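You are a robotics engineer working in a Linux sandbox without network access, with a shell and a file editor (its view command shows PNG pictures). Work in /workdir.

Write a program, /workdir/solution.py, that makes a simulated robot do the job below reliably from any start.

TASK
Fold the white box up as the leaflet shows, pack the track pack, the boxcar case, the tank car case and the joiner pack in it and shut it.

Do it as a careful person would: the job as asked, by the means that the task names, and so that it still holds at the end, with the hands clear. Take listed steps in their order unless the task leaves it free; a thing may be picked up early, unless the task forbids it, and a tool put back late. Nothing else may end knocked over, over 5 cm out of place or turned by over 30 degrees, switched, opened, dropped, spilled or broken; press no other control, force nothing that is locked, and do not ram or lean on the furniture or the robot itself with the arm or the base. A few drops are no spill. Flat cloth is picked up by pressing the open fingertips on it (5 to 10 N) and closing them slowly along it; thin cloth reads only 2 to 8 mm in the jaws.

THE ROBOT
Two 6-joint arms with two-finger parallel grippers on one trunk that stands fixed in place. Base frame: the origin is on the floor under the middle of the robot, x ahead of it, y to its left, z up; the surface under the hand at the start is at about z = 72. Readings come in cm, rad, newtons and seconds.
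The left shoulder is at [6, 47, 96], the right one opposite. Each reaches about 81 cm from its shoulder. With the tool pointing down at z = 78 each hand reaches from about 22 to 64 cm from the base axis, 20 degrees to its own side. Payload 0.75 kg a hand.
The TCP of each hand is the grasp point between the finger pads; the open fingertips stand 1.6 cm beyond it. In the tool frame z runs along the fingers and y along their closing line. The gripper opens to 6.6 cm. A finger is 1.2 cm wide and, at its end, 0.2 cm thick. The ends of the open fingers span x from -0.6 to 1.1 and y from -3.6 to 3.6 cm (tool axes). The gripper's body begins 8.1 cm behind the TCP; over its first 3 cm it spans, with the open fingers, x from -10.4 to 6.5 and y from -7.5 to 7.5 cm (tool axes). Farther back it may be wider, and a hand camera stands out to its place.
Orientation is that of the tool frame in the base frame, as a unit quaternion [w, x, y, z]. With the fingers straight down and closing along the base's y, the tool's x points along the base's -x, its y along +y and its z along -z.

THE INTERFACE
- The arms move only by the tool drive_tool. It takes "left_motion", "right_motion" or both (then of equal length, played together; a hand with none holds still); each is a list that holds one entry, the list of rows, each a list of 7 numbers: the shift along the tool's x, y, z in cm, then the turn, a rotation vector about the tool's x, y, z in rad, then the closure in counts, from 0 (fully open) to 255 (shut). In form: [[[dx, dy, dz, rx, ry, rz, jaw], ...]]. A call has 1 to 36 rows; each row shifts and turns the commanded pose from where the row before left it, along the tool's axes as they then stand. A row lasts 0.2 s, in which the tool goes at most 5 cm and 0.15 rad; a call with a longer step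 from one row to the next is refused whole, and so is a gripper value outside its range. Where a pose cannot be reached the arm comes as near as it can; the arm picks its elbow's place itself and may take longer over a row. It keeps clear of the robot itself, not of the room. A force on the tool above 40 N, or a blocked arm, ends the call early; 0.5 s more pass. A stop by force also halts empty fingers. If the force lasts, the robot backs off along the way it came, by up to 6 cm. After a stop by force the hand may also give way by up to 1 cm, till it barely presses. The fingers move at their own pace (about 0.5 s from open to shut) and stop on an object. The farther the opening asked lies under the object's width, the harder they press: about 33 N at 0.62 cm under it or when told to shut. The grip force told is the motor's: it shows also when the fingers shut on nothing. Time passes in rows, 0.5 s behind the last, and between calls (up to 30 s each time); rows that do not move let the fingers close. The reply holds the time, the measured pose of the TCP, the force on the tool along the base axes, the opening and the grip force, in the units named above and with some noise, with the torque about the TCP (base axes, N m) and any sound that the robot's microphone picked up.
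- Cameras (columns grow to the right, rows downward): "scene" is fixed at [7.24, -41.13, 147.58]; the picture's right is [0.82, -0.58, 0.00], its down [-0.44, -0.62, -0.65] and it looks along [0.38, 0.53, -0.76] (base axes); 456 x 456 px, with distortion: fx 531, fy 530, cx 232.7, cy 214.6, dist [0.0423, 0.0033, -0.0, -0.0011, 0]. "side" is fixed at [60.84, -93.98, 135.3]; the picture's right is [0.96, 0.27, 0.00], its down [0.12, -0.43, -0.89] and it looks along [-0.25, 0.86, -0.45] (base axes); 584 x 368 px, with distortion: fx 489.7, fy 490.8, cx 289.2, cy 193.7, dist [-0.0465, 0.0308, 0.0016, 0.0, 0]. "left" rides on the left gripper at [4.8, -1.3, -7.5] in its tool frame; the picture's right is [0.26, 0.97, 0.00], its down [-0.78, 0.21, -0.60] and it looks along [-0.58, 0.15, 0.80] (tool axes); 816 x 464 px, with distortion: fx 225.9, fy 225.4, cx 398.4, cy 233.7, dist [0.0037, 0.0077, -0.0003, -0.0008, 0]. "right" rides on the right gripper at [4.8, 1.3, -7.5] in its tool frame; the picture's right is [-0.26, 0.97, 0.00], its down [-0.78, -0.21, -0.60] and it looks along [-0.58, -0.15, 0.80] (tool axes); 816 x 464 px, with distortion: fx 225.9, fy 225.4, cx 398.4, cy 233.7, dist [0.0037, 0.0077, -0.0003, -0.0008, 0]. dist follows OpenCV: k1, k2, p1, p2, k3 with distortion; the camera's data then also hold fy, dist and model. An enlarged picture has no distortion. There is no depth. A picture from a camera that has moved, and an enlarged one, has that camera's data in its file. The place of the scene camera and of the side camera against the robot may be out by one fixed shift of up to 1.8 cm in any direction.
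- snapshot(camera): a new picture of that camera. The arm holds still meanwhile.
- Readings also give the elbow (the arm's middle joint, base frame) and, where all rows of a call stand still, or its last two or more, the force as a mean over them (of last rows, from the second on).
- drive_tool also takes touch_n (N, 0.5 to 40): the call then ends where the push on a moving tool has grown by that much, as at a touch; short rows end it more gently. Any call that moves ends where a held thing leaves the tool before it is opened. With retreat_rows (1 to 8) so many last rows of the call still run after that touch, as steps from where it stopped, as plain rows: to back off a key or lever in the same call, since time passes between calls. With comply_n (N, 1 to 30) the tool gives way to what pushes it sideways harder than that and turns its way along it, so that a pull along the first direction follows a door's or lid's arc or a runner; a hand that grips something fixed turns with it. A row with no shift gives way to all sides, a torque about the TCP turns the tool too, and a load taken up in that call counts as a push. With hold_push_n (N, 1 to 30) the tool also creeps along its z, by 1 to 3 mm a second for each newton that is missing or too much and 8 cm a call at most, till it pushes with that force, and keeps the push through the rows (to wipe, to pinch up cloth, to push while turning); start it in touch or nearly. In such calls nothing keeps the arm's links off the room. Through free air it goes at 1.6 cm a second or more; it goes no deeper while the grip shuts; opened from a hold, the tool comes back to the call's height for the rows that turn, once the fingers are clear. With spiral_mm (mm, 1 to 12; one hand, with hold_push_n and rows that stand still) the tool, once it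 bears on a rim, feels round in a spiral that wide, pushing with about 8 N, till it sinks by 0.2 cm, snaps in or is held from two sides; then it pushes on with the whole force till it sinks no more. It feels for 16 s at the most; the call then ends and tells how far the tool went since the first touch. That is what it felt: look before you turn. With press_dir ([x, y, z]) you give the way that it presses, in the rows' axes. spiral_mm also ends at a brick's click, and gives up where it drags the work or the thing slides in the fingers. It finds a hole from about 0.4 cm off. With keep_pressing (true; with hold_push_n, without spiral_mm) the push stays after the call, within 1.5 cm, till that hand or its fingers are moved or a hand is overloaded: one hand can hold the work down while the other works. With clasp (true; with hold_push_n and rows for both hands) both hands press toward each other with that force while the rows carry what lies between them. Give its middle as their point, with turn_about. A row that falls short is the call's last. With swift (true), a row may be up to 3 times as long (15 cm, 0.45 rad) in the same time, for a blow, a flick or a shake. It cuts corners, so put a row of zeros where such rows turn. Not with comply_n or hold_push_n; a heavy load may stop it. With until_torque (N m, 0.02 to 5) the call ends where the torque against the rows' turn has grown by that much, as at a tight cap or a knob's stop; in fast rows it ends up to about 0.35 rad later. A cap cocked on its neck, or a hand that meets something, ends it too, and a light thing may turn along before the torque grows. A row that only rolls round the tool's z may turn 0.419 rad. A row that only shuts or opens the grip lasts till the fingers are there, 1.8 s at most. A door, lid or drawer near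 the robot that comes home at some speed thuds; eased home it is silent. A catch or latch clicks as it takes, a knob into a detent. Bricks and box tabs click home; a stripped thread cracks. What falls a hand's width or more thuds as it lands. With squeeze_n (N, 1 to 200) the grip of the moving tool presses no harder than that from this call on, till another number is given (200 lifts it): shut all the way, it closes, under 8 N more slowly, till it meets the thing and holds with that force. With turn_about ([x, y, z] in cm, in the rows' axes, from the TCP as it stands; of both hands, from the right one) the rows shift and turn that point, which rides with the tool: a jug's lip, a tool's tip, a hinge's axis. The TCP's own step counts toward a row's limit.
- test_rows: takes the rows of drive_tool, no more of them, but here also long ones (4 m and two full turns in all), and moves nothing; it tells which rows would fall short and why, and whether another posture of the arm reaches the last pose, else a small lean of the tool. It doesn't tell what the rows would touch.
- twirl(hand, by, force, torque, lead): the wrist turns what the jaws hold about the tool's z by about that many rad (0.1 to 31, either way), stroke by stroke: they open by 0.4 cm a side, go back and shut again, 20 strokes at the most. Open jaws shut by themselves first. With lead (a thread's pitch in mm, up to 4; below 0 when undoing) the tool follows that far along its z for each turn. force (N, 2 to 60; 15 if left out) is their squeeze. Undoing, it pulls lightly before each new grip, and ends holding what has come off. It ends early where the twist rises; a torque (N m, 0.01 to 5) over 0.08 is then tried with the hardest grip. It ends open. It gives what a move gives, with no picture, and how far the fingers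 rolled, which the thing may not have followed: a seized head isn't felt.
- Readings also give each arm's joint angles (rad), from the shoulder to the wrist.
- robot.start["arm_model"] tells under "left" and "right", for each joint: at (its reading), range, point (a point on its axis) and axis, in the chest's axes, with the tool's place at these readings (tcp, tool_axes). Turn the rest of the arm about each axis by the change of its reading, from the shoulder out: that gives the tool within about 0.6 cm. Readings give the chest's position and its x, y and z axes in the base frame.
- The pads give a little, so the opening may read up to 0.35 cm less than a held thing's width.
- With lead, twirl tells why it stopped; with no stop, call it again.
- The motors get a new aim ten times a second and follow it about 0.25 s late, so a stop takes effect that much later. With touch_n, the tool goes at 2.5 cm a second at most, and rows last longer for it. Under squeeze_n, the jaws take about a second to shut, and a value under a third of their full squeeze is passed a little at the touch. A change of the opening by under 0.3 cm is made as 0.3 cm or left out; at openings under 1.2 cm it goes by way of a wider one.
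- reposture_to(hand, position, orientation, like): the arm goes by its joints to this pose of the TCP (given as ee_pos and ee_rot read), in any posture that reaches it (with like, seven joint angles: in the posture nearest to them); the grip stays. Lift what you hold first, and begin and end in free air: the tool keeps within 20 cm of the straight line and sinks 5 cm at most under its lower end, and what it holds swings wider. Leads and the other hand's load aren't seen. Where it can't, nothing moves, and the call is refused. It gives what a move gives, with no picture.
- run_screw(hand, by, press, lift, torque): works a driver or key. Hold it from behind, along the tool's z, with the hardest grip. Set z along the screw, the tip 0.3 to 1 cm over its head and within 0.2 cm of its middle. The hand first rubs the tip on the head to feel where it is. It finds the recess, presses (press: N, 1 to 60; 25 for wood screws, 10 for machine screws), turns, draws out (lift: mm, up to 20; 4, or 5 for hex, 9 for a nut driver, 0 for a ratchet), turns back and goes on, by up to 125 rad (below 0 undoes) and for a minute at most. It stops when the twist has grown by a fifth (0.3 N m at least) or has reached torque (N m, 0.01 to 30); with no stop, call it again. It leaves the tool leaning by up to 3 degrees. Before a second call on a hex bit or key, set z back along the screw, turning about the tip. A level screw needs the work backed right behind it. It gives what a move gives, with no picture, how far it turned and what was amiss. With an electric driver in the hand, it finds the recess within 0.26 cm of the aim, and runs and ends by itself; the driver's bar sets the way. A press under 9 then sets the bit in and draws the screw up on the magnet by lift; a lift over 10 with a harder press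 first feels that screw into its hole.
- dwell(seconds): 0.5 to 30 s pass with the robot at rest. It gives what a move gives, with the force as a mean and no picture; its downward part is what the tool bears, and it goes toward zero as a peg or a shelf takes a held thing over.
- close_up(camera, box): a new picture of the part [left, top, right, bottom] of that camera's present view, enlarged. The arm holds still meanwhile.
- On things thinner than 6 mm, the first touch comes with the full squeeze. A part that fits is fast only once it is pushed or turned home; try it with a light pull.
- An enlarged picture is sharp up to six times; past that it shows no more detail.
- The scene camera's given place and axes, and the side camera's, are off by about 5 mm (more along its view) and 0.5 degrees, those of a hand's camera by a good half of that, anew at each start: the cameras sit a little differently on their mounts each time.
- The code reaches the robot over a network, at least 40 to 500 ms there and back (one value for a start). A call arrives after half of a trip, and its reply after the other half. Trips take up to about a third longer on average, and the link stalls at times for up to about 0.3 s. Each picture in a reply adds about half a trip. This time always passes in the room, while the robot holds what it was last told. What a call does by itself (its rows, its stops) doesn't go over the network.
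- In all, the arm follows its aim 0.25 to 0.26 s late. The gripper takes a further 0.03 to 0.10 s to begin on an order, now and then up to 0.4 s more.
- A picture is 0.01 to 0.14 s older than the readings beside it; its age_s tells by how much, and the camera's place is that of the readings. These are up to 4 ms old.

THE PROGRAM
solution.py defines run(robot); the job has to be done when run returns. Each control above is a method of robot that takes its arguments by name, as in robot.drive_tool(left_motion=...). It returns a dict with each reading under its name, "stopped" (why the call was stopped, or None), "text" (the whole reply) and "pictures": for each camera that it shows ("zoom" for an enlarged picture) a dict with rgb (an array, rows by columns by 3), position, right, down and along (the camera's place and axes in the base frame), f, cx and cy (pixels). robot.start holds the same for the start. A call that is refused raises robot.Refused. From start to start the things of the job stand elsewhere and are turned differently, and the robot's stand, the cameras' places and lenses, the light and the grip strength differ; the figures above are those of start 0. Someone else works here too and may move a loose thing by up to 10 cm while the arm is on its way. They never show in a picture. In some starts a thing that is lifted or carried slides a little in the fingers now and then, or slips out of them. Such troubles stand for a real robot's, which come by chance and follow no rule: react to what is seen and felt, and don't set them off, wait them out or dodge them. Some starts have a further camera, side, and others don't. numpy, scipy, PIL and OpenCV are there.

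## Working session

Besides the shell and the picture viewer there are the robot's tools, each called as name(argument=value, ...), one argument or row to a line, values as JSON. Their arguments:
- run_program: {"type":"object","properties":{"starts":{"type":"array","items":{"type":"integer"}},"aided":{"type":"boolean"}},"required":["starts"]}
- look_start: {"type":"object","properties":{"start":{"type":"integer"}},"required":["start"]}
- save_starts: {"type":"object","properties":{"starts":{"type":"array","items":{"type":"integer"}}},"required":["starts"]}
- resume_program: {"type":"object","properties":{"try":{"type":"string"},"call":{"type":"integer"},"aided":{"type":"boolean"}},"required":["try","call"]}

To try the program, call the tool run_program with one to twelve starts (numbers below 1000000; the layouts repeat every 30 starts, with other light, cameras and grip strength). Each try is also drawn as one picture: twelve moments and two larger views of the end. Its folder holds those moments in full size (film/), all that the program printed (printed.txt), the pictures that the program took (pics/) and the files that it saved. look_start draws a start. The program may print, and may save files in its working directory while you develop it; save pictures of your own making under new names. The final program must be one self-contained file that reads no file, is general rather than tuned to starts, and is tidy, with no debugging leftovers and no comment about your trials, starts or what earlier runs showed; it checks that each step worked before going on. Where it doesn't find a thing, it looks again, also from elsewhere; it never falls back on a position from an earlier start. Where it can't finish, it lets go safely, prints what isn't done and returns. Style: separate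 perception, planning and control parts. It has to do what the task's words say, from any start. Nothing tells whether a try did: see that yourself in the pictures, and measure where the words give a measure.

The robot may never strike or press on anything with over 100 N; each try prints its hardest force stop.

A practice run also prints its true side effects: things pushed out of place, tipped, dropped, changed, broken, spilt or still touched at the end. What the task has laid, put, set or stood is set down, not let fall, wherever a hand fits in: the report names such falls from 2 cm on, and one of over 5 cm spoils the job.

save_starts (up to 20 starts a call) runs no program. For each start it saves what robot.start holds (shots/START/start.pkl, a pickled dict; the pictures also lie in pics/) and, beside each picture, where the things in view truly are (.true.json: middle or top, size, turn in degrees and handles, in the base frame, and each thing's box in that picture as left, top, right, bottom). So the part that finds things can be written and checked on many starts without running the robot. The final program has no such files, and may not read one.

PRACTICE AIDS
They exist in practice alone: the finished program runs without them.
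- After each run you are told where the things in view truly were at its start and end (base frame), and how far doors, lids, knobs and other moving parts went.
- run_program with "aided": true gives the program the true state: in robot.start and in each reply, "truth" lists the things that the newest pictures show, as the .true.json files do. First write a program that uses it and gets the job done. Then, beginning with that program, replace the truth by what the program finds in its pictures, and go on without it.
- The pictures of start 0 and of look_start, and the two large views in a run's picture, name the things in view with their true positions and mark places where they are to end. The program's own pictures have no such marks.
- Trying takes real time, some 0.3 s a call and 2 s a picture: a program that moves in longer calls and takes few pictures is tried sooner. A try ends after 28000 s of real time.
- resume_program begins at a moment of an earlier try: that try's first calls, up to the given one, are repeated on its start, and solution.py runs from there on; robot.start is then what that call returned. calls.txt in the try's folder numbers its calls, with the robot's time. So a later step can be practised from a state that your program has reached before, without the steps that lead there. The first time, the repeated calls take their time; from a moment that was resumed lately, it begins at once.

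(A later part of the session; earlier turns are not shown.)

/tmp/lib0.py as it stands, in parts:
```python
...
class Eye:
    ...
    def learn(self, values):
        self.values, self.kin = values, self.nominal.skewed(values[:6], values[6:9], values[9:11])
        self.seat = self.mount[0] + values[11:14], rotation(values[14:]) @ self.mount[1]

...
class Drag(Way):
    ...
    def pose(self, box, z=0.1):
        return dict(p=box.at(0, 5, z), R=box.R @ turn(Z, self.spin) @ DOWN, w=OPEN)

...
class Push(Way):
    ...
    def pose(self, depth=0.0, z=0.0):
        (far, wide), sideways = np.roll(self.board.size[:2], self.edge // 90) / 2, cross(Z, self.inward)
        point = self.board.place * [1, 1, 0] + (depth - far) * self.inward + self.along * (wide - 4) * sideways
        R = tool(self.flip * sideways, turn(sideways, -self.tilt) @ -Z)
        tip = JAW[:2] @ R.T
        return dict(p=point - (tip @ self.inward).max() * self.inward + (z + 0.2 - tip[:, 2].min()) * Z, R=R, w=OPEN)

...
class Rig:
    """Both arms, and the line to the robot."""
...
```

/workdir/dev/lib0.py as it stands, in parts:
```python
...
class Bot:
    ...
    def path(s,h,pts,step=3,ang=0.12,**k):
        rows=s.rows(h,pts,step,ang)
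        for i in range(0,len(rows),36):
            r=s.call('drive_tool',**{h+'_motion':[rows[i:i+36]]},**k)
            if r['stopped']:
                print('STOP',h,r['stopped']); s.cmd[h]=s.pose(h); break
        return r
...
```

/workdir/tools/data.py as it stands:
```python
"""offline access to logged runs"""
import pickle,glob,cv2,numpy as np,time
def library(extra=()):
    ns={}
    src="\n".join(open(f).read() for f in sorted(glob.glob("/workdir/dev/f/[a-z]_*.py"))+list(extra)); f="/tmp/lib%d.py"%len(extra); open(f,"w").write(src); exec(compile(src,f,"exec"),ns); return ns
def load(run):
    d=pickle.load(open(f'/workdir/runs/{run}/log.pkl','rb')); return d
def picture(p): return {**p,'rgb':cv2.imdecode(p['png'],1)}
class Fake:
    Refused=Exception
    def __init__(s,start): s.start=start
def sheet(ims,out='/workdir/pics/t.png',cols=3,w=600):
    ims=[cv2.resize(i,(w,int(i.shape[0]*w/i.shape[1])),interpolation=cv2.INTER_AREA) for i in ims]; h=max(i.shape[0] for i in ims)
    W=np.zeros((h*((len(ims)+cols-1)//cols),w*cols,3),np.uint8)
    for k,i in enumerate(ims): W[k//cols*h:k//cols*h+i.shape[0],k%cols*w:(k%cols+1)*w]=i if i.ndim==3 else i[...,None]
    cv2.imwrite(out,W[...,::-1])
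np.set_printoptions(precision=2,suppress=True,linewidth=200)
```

```bash
cd /workdir; for n in 76 21 20 82 77 74 89 71; do echo "== $n"; sed '/virtual/q' runs/067_start$n/diag.txt | grep "abut\|board\|RELAY\|hard \|TROUB\|inhand\| 1 [01]\.[0-9][0-9] " | cut -c1-150; done
```

```text
== 76
#54 t207 == hard 
#58 t245 hard track pack 0.7439311980012807 [ 56.34  -7.17 -89.67]
#58 t245 RELAY track pack right -30 8 0.7 [  46.      6.   -157.17] 0.0
#60 t257 spot track  1 0.58 0.6  [ 56.1  -7.2 -89.2] err [ 0.1 -0.1  0.1] z [72.6, 74.4] tilt 0
#64 t261 spot track  1 0.71 0.6  [ 56.   -7.4 -88.7] err [-0.  -0.3  0.6] z [72.6, 74.4] tilt 0
#75 t277 inhand track 0.50 seen [-0.26  0.08] true [0.09 0.25] yaw 24 24 tilt 4 [78.7, 80.8] 7.7
#85 t294 hard joiner pack 0.21343081437148048 [63.17 -7.27 82.79]
#85 t294 RELAY joiner pack right -45 -15 0.2 [ 44.5   12.   172.79] 0.0
#87 t305 spot joine  1 1.00 0.6  [63.3 -7.2 83.5] err [ 0.2 -0.   0.7] z [72.6, 74.6] tilt 0
#91 t308 spot joine  1 0.94 0.6  [63.2 -7.2 83.2] err [ 0.  -0.   0.5] z [72.6, 74.6] tilt 0
#102 t325 inhand joine 0.46 seen [ 0.65 -2.58] true [-0.14  0.11] yaw 35 172 tilt 14 [77.5, 80.8] 7.6
== 21
#57 t249 == hard 
#62 t294 hard boxcar case 0.16719822214419003 [ 58.35  -2.62 -61.5 ]
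#62 t294 RELAY boxcar case left -52 0 0.2 [52.   7.5  6. ] 0.0
#67 t326 spot boxca  1 0.82 0.6  [ 58.2  -2.3 -60.3] err [-0.2  0.3  0.6] z [72.6, 74.7] tilt 0
#71 t331 spot boxca  1 0.93 0.6  [ 58.1  -2.1 -60.8] err [-0.3  0.4  0.1] z [72.6, 74.7] tilt 0
#83 t355 inhand boxca 0.15 seen [ 0.27 -1.73] true [0.54 0.31] yaw 142 6 tilt 4 [78.4, 81.0] 7.6
== 20
#59 t282 abut left 270 -1.0 20 -1 [46.68  3.88  0.27]
#78 t337 spot board  2 0.42 0.0  [ 53.3  -8.6 -18.5] err [-0.1 -0.1 89.6] z [72.0, 72.6] tilt 0
#82 t344 TROUBLE Trouble('the board did not give way') ['make_room:2183']
#87 t361 == hard 
#92 t379 hard boxcar case 0.5628183311863495 [ 63.42 -11.92  74.79]
#92 t379 RELAY boxcar case right -45 8 0.6 [49.    7.5  74.79] 0.0
#94 t392 spot boxca  1 0.84 0.6  [ 63.3 -12.   74. ] err [-0.1 -0.2 -0.9] z [72.6, 74.7] tilt 0
#98 t397 spot boxca  1 0.97 0.6  [ 63.2 -12.2  75. ] err [-0.2 -0.4  0.1] z [72.6, 74.7] tilt 0
#109 t414 inhand boxca 0.27 seen [-2.19 -2.15] true [0.05 0.42] yaw 68 75 tilt 8 [78.0, 80.7] 7.4
== 82
#57 t257 abut left 270 -1.0 20 1 [44.76  2.46  0.51]
#77 t312 spot board  2 0.44 0.0  [ 51.6  -9.1 -14. ] err [-0.4 -0.1 90. ] z [72.0, 72.6] tilt 0
#81 t320 TROUBLE Trouble('the board did not give way') ['make_room:2183']
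#87 t340 abut left 270 -1.0 20 1 [43.72  0.74  0.51]
#105 t397 spot board UNSEEN 2 0.44 0.0  [ 51.6  -9.1 -14. ] err [-0.4  0.2 89. ] z [72.0, 72.6] tilt 0
#111 t408 spot board  3 0.51 0.0  [ 51.4  -9.4 -13. ] err [-0.5 -0.1 90. ] z [72.0, 72.6] tilt 0
#115 t418 == hard 
== 77
#59 t231 == hard 
== 74
#60 t254 abut left 270 -0.25 20 1 [45.23  4.14  0.51]
#80 t305 spot board  2 0.40 0.0  [ 44.7  -4.8 -17.5] err [-0.2 -0.3 89.8] z [72.0, 72.6] tilt 0
#84 t313 TROUBLE Trouble('the board did not give way') ['make_room:2183']
#91 t337 abut left 270 -0.25 10 1 [44.59  3.3   0.36]
#110 t391 spot board  2 0.56 0.0  [ 44.5  -5.2 -16. ] err [ -0.2  -0.3 -89.7] z [72.0, 72.6] tilt 0
#114 t400 TROUBLE Trouble('the board did not give way') ['make_room:2183']
#121 t424 abut left 270 -0.25 10 1 [44.2   2.85  0.36]
#141 t478 spot board  2 0.42 0.0  [ 44.6  -5.3 -16. ] err [ -0.2  -0.3 -89.7] z [72.0, 72.6] tilt 0
#145 t486 == hard 
== 89
#58 t254 abut left 270 -0.75 0 1 [41.98  4.33  0.2 ]
#78 t308 spot board  2 0.46 0.0  [ 41.6  -8.6 -36.5] err [  0.4  -0.2 -89.6] z [72.0, 72.6] tilt 0
#82 t314 == hard 
== 71
#62 t279 abut left 270 -0.25 0 1 [34.23  3.05  0.2 ]
#80 t332 spot board UNSEEN 2 0.48 0.0  [39.8 -2.8 25.5] err [-2.   2.6 88. ] z [72.0, 72.6] tilt 0
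#86 t346 spot board  3 0.52 0.0  [41.6 -5.6 27. ] err [-0.2 -0.2 89.5] z [72.0, 72.6] tilt 0
#91 t361 == hard 
```

```bash
cd /workdir; cat tools/shots.py; cat > /tmp/p.py <<'EOF'
import sys; sys.path.insert(0,'/workdir/tools')
from data import *
L=library(); globals().update(L)
for run,a,b in (('067_start74',60,72),('067_start74',91,103),('067_start71',62,74),('067_start20',59,71),('067_start89',58,70)):
    d=load(run); st=d['states'][0]; rig=Rig(Fake({**d['start'],'pictures':{k:dict(v) for k,v in d['start']['pictures'].items()}})); arm=rig.left; arm.eye.learn(st['arms']['left']['values']); T={}
    print(run,'gauge',st['gauge'])
    for i,l in enumerate(d['log'],1):
        r=l['reply']; T.update({t['name']:t for t in r.get('truth') or []})
        if a<i<=b and 't' in r:
            rig.reply=r; p,R=arm.pose(); print(i,len(l['args'].get('left_motion',[[]])[0]),p,'F',r['left_force'],'board',T['packing board']['centre'][:2],T['packing board']['yaw'],T['packing board']['tilt'])
EOF
OMP_NUM_THREADS=1 python3 /tmp/p.py; python3 tools/shots.py 067_start26 148 155 166 119
```

```text
"""shots.py run n1 n2 ... : the snapshots nearest after these calls"""
import sys; sys.path.insert(0,'/workdir/tools')
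from data import *
ims=[]; d=None
for a in sys.argv[1:]:
    if not a.isdigit(): d=load(a); continue
    i=next(i for i in range(int(a)-1,len(d['log'])) if d['log'][i]['name']=='snapshot')
    im=picture(list(d['log'][i]['pics'].values())[0])['rgb'].copy(); cv2.putText(im,str(i+1),(10,30),0,1,(0,255,0),2); ims.append(im)
sheet(ims,cols=3,w=560)
067_start74 gauge (array([ 31.1,  34.9, -16. ]), array([ 31.55,  34.63, -16.35]))
61 36 [47.42 17.13 15.3 ] F [-9.4, 5.2, -0.4] board [44.9, -3.4] 71.0 0
62 15 [45.59  5.12  6.49] F [-7.4, 6.8, 2.8] board [44.9, -3.4] 71.0 0
63 3 [45.8   4.89  1.47] F [-9.6, 8.5, 4.4] board [44.9, -3.4] 71.0 0
64 1 [45.79  4.92  1.29] F [9.7, -7.6, -3.5] board [44.9, -3.4] 71.0 0
65 1 [45.4   5.19  0.9 ] F [10.3, -8.8, -7.1] board [44.9, -3.4] 71.0 0
66 5 [45.2   4.45  0.56] F [-8.3, 7.5, 3.0] board [44.9, -3.4] 71.0 0
67 1 [45.3   4.28  0.63] F [-10.0, 9.0, 3.6] board [44.9, -3.4] 71.0 0
68 1 [45.29  4.26  0.51] F [4.5, -1.6, 3.5] board [44.9, -3.4] 71.0 0
69 11 [46.36  3.04  0.5 ] F [-11.3, 19.9, 11.6] board [44.7, -4.1] 73.0 0
70 3 [44.98  2.95  5.98] F [-0.4, -0.3, -4.3] board [44.6, -4.1] 73.0 0
71 36 [39.54 28.44 16.  ] F [7.4, -3.2, -2.4] board [44.6, -4.1] 73.0 0
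72 9 [36.09 31.83 15.98] F [6.5, -3.1, -1.6] board [44.6, -4.1] 73.0 0
067_start74 gauge (array([ 31.1,  34.9, -16. ]), array([ 31.55,  34.63, -16.35]))
92 36 [44.54 11.66 11.71] F [-9.0, 6.8, 0.9] board [44.6, -4.1] 73.0 0
93 15 [44.9   4.19  6.36] F [-5.5, 6.1, 1.8] board [44.6, -4.1] 73.0 0
94 3 [44.82  4.22  1.09] F [-8.1, 8.7, 2.9] board [44.6, -4.1] 73.0 0
95 1 [45.04  4.05  0.99] F [10.0, -8.4, -4.0] board [44.6, -4.1] 73.0 0
96 1 [44.78  4.41  0.94] F [-1.0, 1.1, -2.6] board [44.6, -4.1] 73.0 0
97 5 [44.9   3.55  0.72] F [-10.9, 11.5, 3.5] board [44.6, -4.1] 73.0 0
98 1 [44.68  3.46  0.35] F [-4.5, 5.1, 4.5] board [44.6, -4.1] 73.0 0
99 9 [45.4   2.73  0.35] F [-11.2, 18.5, 11.2] board [44.5, -4.6] 74.0 0
100 3 [44.66  2.93  6.03] F [8.0, -7.4, -3.2] board [44.5, -4.6] 74.0 0
101 36 [40.57 26.75 15.76] F [8.1, -2.5, -2.2] board [44.5, -4.6] 74.0 0
102 12 [35.99 31.81 15.97] F [6.6, -2.8, -1.9] board [44.5, -4.6] 74.0 0
067_start71 gauge (array([37.3, 34.9, 32. ]), array([36.65, 35.14, 32.47]))
63 36 [39.52 15.38 14.11] F [-6.9, 6.0, 0.5] board [40.4, -2.9] 115.0 0
64 14 [33.96  4.01  6.06] F [-0.3, 1.2, 2.0] board [40.4, -2.9] 115.0 0
65 3 [34.    3.94  0.85] F [0.7, -1.1, 2.1] board [40.4, -2.9] 115.0 0
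66 1 [33.94  4.05  0.92] F [-1.5, 3.1, -2.6] board [40.4, -2.9] 115.0 0
67 1 [33.84  3.93  0.98] F [-0.3, 1.8, -2.9] board [40.4, -2.9] 115.0 0
68 5 [34.14  3.15  0.23] F [-5.3, 9.8, 2.7] board [40.4, -2.9] 115.0 0
69 11 [35.74  0.2  -0.15] F [-8.4, 16.1, 6.8] board [42.1, -5.7] 117.0 0
70 3 [34.97  1.41  5.74] F [0.1, -0.2, -4.4] board [42.1, -5.7] 117.0 0
71 36 [54.08 32.09 15.38] F [12.2, -4.0, -0.7] board [42.1, -5.7] 117.0 0
72 2 [54.07 32.1  15.38] F [11.7, -4.3, -2.4] board [42.1, -5.7] 117.0 0
74 11 [54.12 43.97 15.43] F [11.3, -1.6, -1.7] board [42.1, -5.7] 117.0 0
067_start20 gauge (array([50.6, 23.8,  6. ]), array([50.66, 24.04,  5.89]))
60 36 [48.87 19.08 16.78] F [-8.2, 4.8, 0.1] board [53.1, -7.5] 70.0 0
61 18 [47.03  4.64  6.02] F [-10.3, 9.0, 2.4] board [53.1, -7.5] 70.0 0
62 3 [47.34  4.52  1.23] F [-10.7, 7.4, 3.5] board [53.1, -7.5] 70.0 0
63 1 [47.19  4.68  0.5 ] F [12.9, -10.2, -5.8] board [53.1, -7.5] 70.0 0
64 1 [47.02  4.77  1.06] F [13.1, -9.5, -5.3] board [53.1, -7.5] 70.0 0
65 5 [46.91  3.93  0.76] F [-6.8, 7.4, 2.7] board [53.1, -7.5] 70.0 0
66 1 [46.86  4.14  0.36] F [-10.4, 9.7, 2.8] board [53.1, -7.5] 70.0 0
67 1 [46.83  4.05  0.33] F [-5.1, 5.6, 3.3] board [53.1, -7.5] 70.0 0
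68 11 [47.13  1.94  0.41] F [-8.0, 13.6, 8.6] board [53.4, -8.8] 72.0 0
69 3 [46.18  2.39  5.99] F [5.2, -4.7, -4.3] board [53.4, -8.8] 72.0 0
70 15 [60.23 19.75 22.63] F [-0.5, -0.1, -4.1] board [53.4, -8.8] 72.0 0
067_start89 gauge (array([42.8, 32.2,  0. ]), array([42.73, 32.52,  0.08]))
59 36 [46.31 20.44 17.3 ] F [-7.8, 6.0, -0.2] board [42.1, -6.6] 47.0 0
60 19 [42.52  4.92  6.28] F [-2.8, 3.0, 1.4] board [42.1, -6.6] 47.0 0
61 3 [42.53  4.92  1.25] F [-2.2, 2.2, 3.3] board [42.1, -6.6] 47.0 0
62 1 [42.52  5.06  0.98] F [-9.0, 9.4, 3.0] board [42.1, -6.6] 47.0 0
63 1 [42.54  5.17  0.72] F [-4.2, 4.0, 2.4] board [42.1, -6.6] 47.0 0
64 5 [42.35  4.68  0.17] F [-9.4, 10.6, 3.2] board [42.1, -6.6] 47.0 0
65 1 [42.2   4.52  0.06] F [7.7, -8.0, -2.3] board [42.1, -6.6] 47.0 0
66 1 [41.98  4.62  0.08] F [4.4, -3.9, -3.2] board [42.1, -6.6] 47.0 0
67 11 [40.41  2.58  0.05] F [-7.3, 14.0, 5.3] board [41.3, -8.7] 53.0 0
68 3 [40.67  3.11  5.65] F [0.5, -1.3, -4.0] board [41.3, -8.7] 53.0 0
69 36 [41.95 25.96 15.87] F [3.6, -5.4, -4.0] board [41.3, -8.7] 53.0 0
70 1 [41.94 25.97 15.87] F [4.5, -6.0, -3.1] board [41.3, -8.7] 53.0 0
```

View /workdir/pics/t.png

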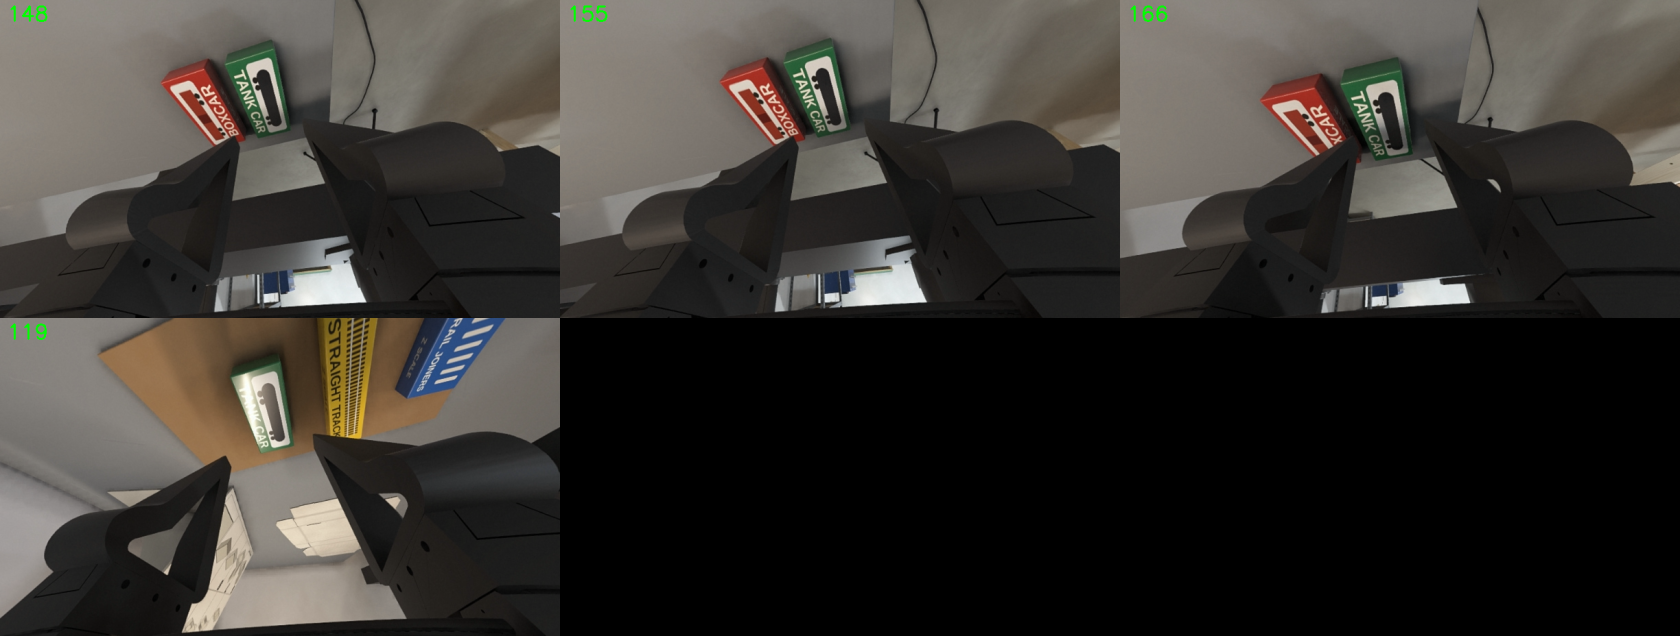

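```bash
cd /workdir && wc -l dev/f/*.py && cat dev/f/a_geometry.py
```

```text
   231 dev/f/a_geometry.py
   552 dev/f/b_perception.py
   726 dev/f/c_planning.py
   212 dev/f/d_control.py
   741 dev/f/e_job.py
  2462 total
"""Folds the white mailer box, packs the four packs into it and shuts it.

Lengths are in cm, forces in N and the angles of creases in degrees. Points are given in the base frame, but with
z counted from the table top. A hand's pose is that of the point between its fingertips.

Parts: geometry (arms, box), perception (hand cameras), planning (poses, places), control (arms), the job's steps.
"""
import collections
import contextlib
import copy
import functools
import itertools
import re

import cv2
import numpy as np
from scipy import ndimage
from scipy.spatial.transform import Rotation

# ======================================================================================================================
# Geometry
# ======================================================================================================================

X, Y, Z = np.eye(3)
TABLE = 72.0 * Z
TIP = 1.6
OPEN = 6.59
DOWN = np.diag([-1.0, 1.0, -1.0])


class Trouble(Exception):
    """A move or a look did not go as planned."""


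def sind(angle):
    return np.sin(np.radians(angle))


def cosd(angle):
    return np.cos(np.radians(angle))


def unit(v):
    return np.asarray(v, float) / np.linalg.norm(v)


def cross(a, b):
    return np.array([a[1] * b[2] - a[2] * b[1], a[2] * b[0] - a[0] * b[2], a[0] * b[1] - a[1] * b[0]], float)


def rotation(vector):
    return cv2.Rodrigues(np.asarray(vector, float))[0]


def turn(axis, angle):
    return rotation(np.radians(angle) * np.asarray(axis, float))


def rotvec(R):
    return Rotation.from_matrix(R).as_rotvec()


def heading(v):
    return np.degrees(np.arctan2(v[1], v[0]))


def tool(closing, along=-Z):
    """Orientation of a hand whose fingers point along `along` and close along `closing`."""
    z = unit(along)
    y = unit(closing - z * (closing @ z))
    return np.stack([cross(y, z), y, z], 1)


def steps(start, end, size):
    """Values from just after `start` to `end`, at most `size` apart."""
    return np.linspace(start, end, max(1, int(np.ceil(abs(end - start) / size))) + 1)[1:]


def grid(*axes):
    return np.stack(np.meshgrid(*axes, indexing='ij'), -1).reshape(-1, len(axes))


def piecewise(function, rows, size=500):
    """A function of many rows, worked out for some of them at a time to spare memory."""
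    return np.concatenate([function(some) for some in np.array_split(rows, len(rows) // size + 1)])


class Kinematics:
    """One arm: waist, shoulder, elbow and a spherical wrist. Joint angles are always those that the arm reads."""

    JOINTS = [0, 1, 3, 4, 5, 6]

    def __init__(self, model, chest):
        at, points = np.array(model['at'])[self.JOINTS], np.array(model['point'])[self.JOINTS] + chest
        self.range = np.array(model['range'])[self.JOINTS]
        self.shoulder, self.lean, self.offsets = points[1], np.eye(3), np.zeros(6)
        self.sign = np.sign(model['axis'][0][2])
        self.upper, self.fore = np.linalg.norm(points[2] - points[1]), np.linalg.norm(points[4] - points[2])
        self.hand = np.linalg.norm(np.array(model['tcp']) + chest - points[4]) + TIP
        self.crook = np.arccos((points[2] - points[1])[2] / self.upper) - at[1]
        self.range[2], self.range[4, 0] = (self.crook + 0.15, 2.78), 0.2

    def skewed(self, offsets, shift, lean):
        """The same arm with its joints' zeros off, and its base shifted and leaning."""
        arm = copy.copy(self)
        arm.offsets, arm.shoulder, arm.lean = offsets, self.shoulder + shift, rotation([*lean, 0])
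        return arm

    def chain(self, q):
        """The hand's pose, and a point on each joint's axis with that axis."""
        q, spin = q + self.offsets, Z * self.sign
        waist = self.lean @ rotation(spin * q[0])
        fore = waist @ rotation(Y * (q[1] + q[2]))
        rolled = fore @ rotation(spin * q[3])
        R = rolled @ rotation(Y * q[4]) @ rotation(spin * q[5])
        elbow = self.shoulder + self.upper * (waist @ rotation(Y * (q[1] + self.crook)))[:, 2]
        wrist = elbow + self.fore * fore[:, 2]
        points = np.array([self.shoulder, self.shoulder, elbow, wrist, wrist, wrist])
        axes = np.array([spin, waist[:, 1], waist[:, 1], fore @ spin, rolled[:, 1], R @ spin])
        return wrist + self.hand * R[:, 2], R, points, axes

    def forward(self, q):
        return self.chain(q)[:2]

    def inverse(self, p, R):
        """Joint angles with the elbow up, for one pose or a stack of them; nan where out of reach."""
        d, R = (p - self.hand * R[..., 2] - self.shoulder) @ self.lean, self.lean.T @ R
        r = np.linalg.norm(d, axis=-1)
        azimuth, dip = np.arctan2(d[..., 1], d[..., 0]), np.arccos(d[..., 2] / r)
        with np.errstate(invalid='ignore'):
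            up = dip - np.arccos((r * r + self.upper ** 2 - self.fore ** 2) / (2 * r * self.upper))
            fore = dip + np.arccos((r * r + self.fore ** 2 - self.upper ** 2) / (2 * r * self.fore))
        ca, sa, cf, sf = (a[..., None] for a in (np.cos(azimuth), np.sin(azimuth), np.cos(fore), np.sin(fore)))
        out = ca * R[..., 0, :] + sa * R[..., 1, :]
        wx, wy, wz = cf * out - sf * R[..., 2, :], ca * R[..., 1, :] - sa * R[..., 0, :], sf * out + cf * R[..., 2, :]
        return np.stack([self.sign * azimuth, up - self.crook, fore - up + self.crook,
                         self.sign * np.arctan2(wy[..., 2], wx[..., 2]), np.arccos(np.clip(wz[..., 2], -1, 1)),
                         self.sign * np.arctan2(wz[..., 1], -wz[..., 0])], -1) - self.offsets

    def margin(self, q):
        """How far the joints are from their limits, from the stretched elbow and from the straight wrist."""
        return np.nan_to_num(np.minimum(q - self.range[:, 0], self.range[:, 1] - q).min(-1), nan=-1.0)

    def slack(self, q):
        """How much farther the arm could stretch."""
        return np.nan_to_num((self.upper + self.fore) * (0.9995 - np.cos((q[..., 2] - self.crook) / 2)))


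def mirror(outline):
    return [(-u, v) for u, v in outline]


def both(half):
    return half + mirror(half)[::-1]


# The blank: u runs across it, v toward the lid. Each panel: its parent, a point on its crease, the way from the
# crease out over the panel, and its outline.
SIDE = [(9.1, -8.22), (14.35, -8.22), (14.35, 8.22), (9.1, 8.22)]
FRONT_EAR = [(9.37, -8.22), (14.2, -8.22), (14.2, -12.3), (13.2, -14.3), (9.37, -14.3)]
BACK_EAR = [(9.37, 8.22), (14.2, 8.22), (14.2, 12.0), (13.2, 13.9), (9.37, 13.9)]
WING = [(8.8, 14.1), (9.8, 14.4), (10.7, 15.0), (12.0, 16.5), (13.45, 19.0), (13.45, 27.85), (8.8, 29.6)]
PANELS = {
    'floor': (None, (0, 0), (1, 0), both([(9.1, -8.45), (9.1, 8.45)])),
    'right side': ('floor', (9.1, 0), (1, 0), SIDE),
    'left side': ('floor', (-9.1, 0), (-1, 0), mirror(SIDE)),
    'right front ear': ('right side', (11.8, -8.22), (0, -1), FRONT_EAR),
    'left front ear': ('left side', (-11.8, -8.22), (0, -1), mirror(FRONT_EAR)),
    'right back ear': ('right side', (11.8, 8.22), (0, 1), BACK_EAR),
    'left back ear': ('left side', (-11.8, 8.22), (0, 1), mirror(BACK_EAR)),
    'front wall': ('floor', (0, -8.45), (0, -1), both([(9.22, -8.45), (9.22, -13.65)])),
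    'wall top': ('front wall', (0, -13.65), (0, -1), both([(8.93, -13.65), (8.93, -14.13)])),
    'inner wall': ('wall top', (0, -14.13), (0, -1),
                   both([(8.9, -14.13), (8.6, -19.28), (6.8, -19.28), (6.6, -19.47), (3.5, -19.47), (3.3, -19.28)])),
    'back wall': ('floor', (0, 8.45), (0, 1), both([(9.22, 8.45), (9.22, 13.69)])),
    'lid': ('back wall', (0, 13.69), (0, 1), both([(8.8, 13.69), (8.8, 30.0)])),
    'right lid wing': ('lid', (8.8, 23), (1, 0), WING),
    'left lid wing': ('lid', (-8.8, 23), (-1, 0), mirror(WING)),
    'lid flap': ('lid', (0, 30.0), (0, 1), both([(8.55, 30.0), (7.3, 34.6)])),
}
HALF_CARD, FLOOR = 0.08, 0.16


class Box:
    """The box's place (x, y, yaw) and the angle of each crease, all reached by name."""

    def __init__(self, x=0.0, y=0.0, yaw=0.0, state=None):
        self.state = {**dict.fromkeys(PANELS, 0.0), **(state or {}), 'x': x, 'y': y, 'yaw': yaw}
        self.R, self.origin, self.frames = turn(Z, yaw), np.array([x, y, 0.0]), {}

    def __getitem__(self, name):
        return self.state[name]

    @property
    def place(self):
        return np.array([self['x'], self['y'], self['yaw']])

    def but(self, changes):
        state = {**self.state, **changes}
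        return Box(state['x'], state['y'], state['yaw'], state)

    def moved(self, place):
        return Box(*place, self.state)

    def at(self, u, v, z=0.0):
        return self.origin + self.R @ [u, v, z]

    def local(self, points):
        return (points - self.origin) @ self.R

    def frame(self, name):
        """Rotation and shift that take the flat blank's coordinates of a panel to where it is now."""
        if name not in self.frames:
            parent, pivot, out, _ = PANELS[name]
            if parent is None:
                self.frames[name] = self.R, self.at(0, 0, HALF_CARD)
            else:
                (R, t), crease = self.frame(parent), np.array([*pivot, 0.0])
                fold = turn([out[1], -out[0], 0], self[name])
                self.frames[name] = R @ fold, t + R @ (crease - fold @ crease)
        return self.frames[name]

    def on(self, name, u, v, off=0.0):
        """A point of a panel, `off` from its middle plane toward the inside of the box."""
        R, t = self.frame(name)
        return t + R @ [u, v, off]

    def corners(self):
        return np.array([self.on(name, *point) for name, panel in PANELS.items() for point in panel[3]])
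```

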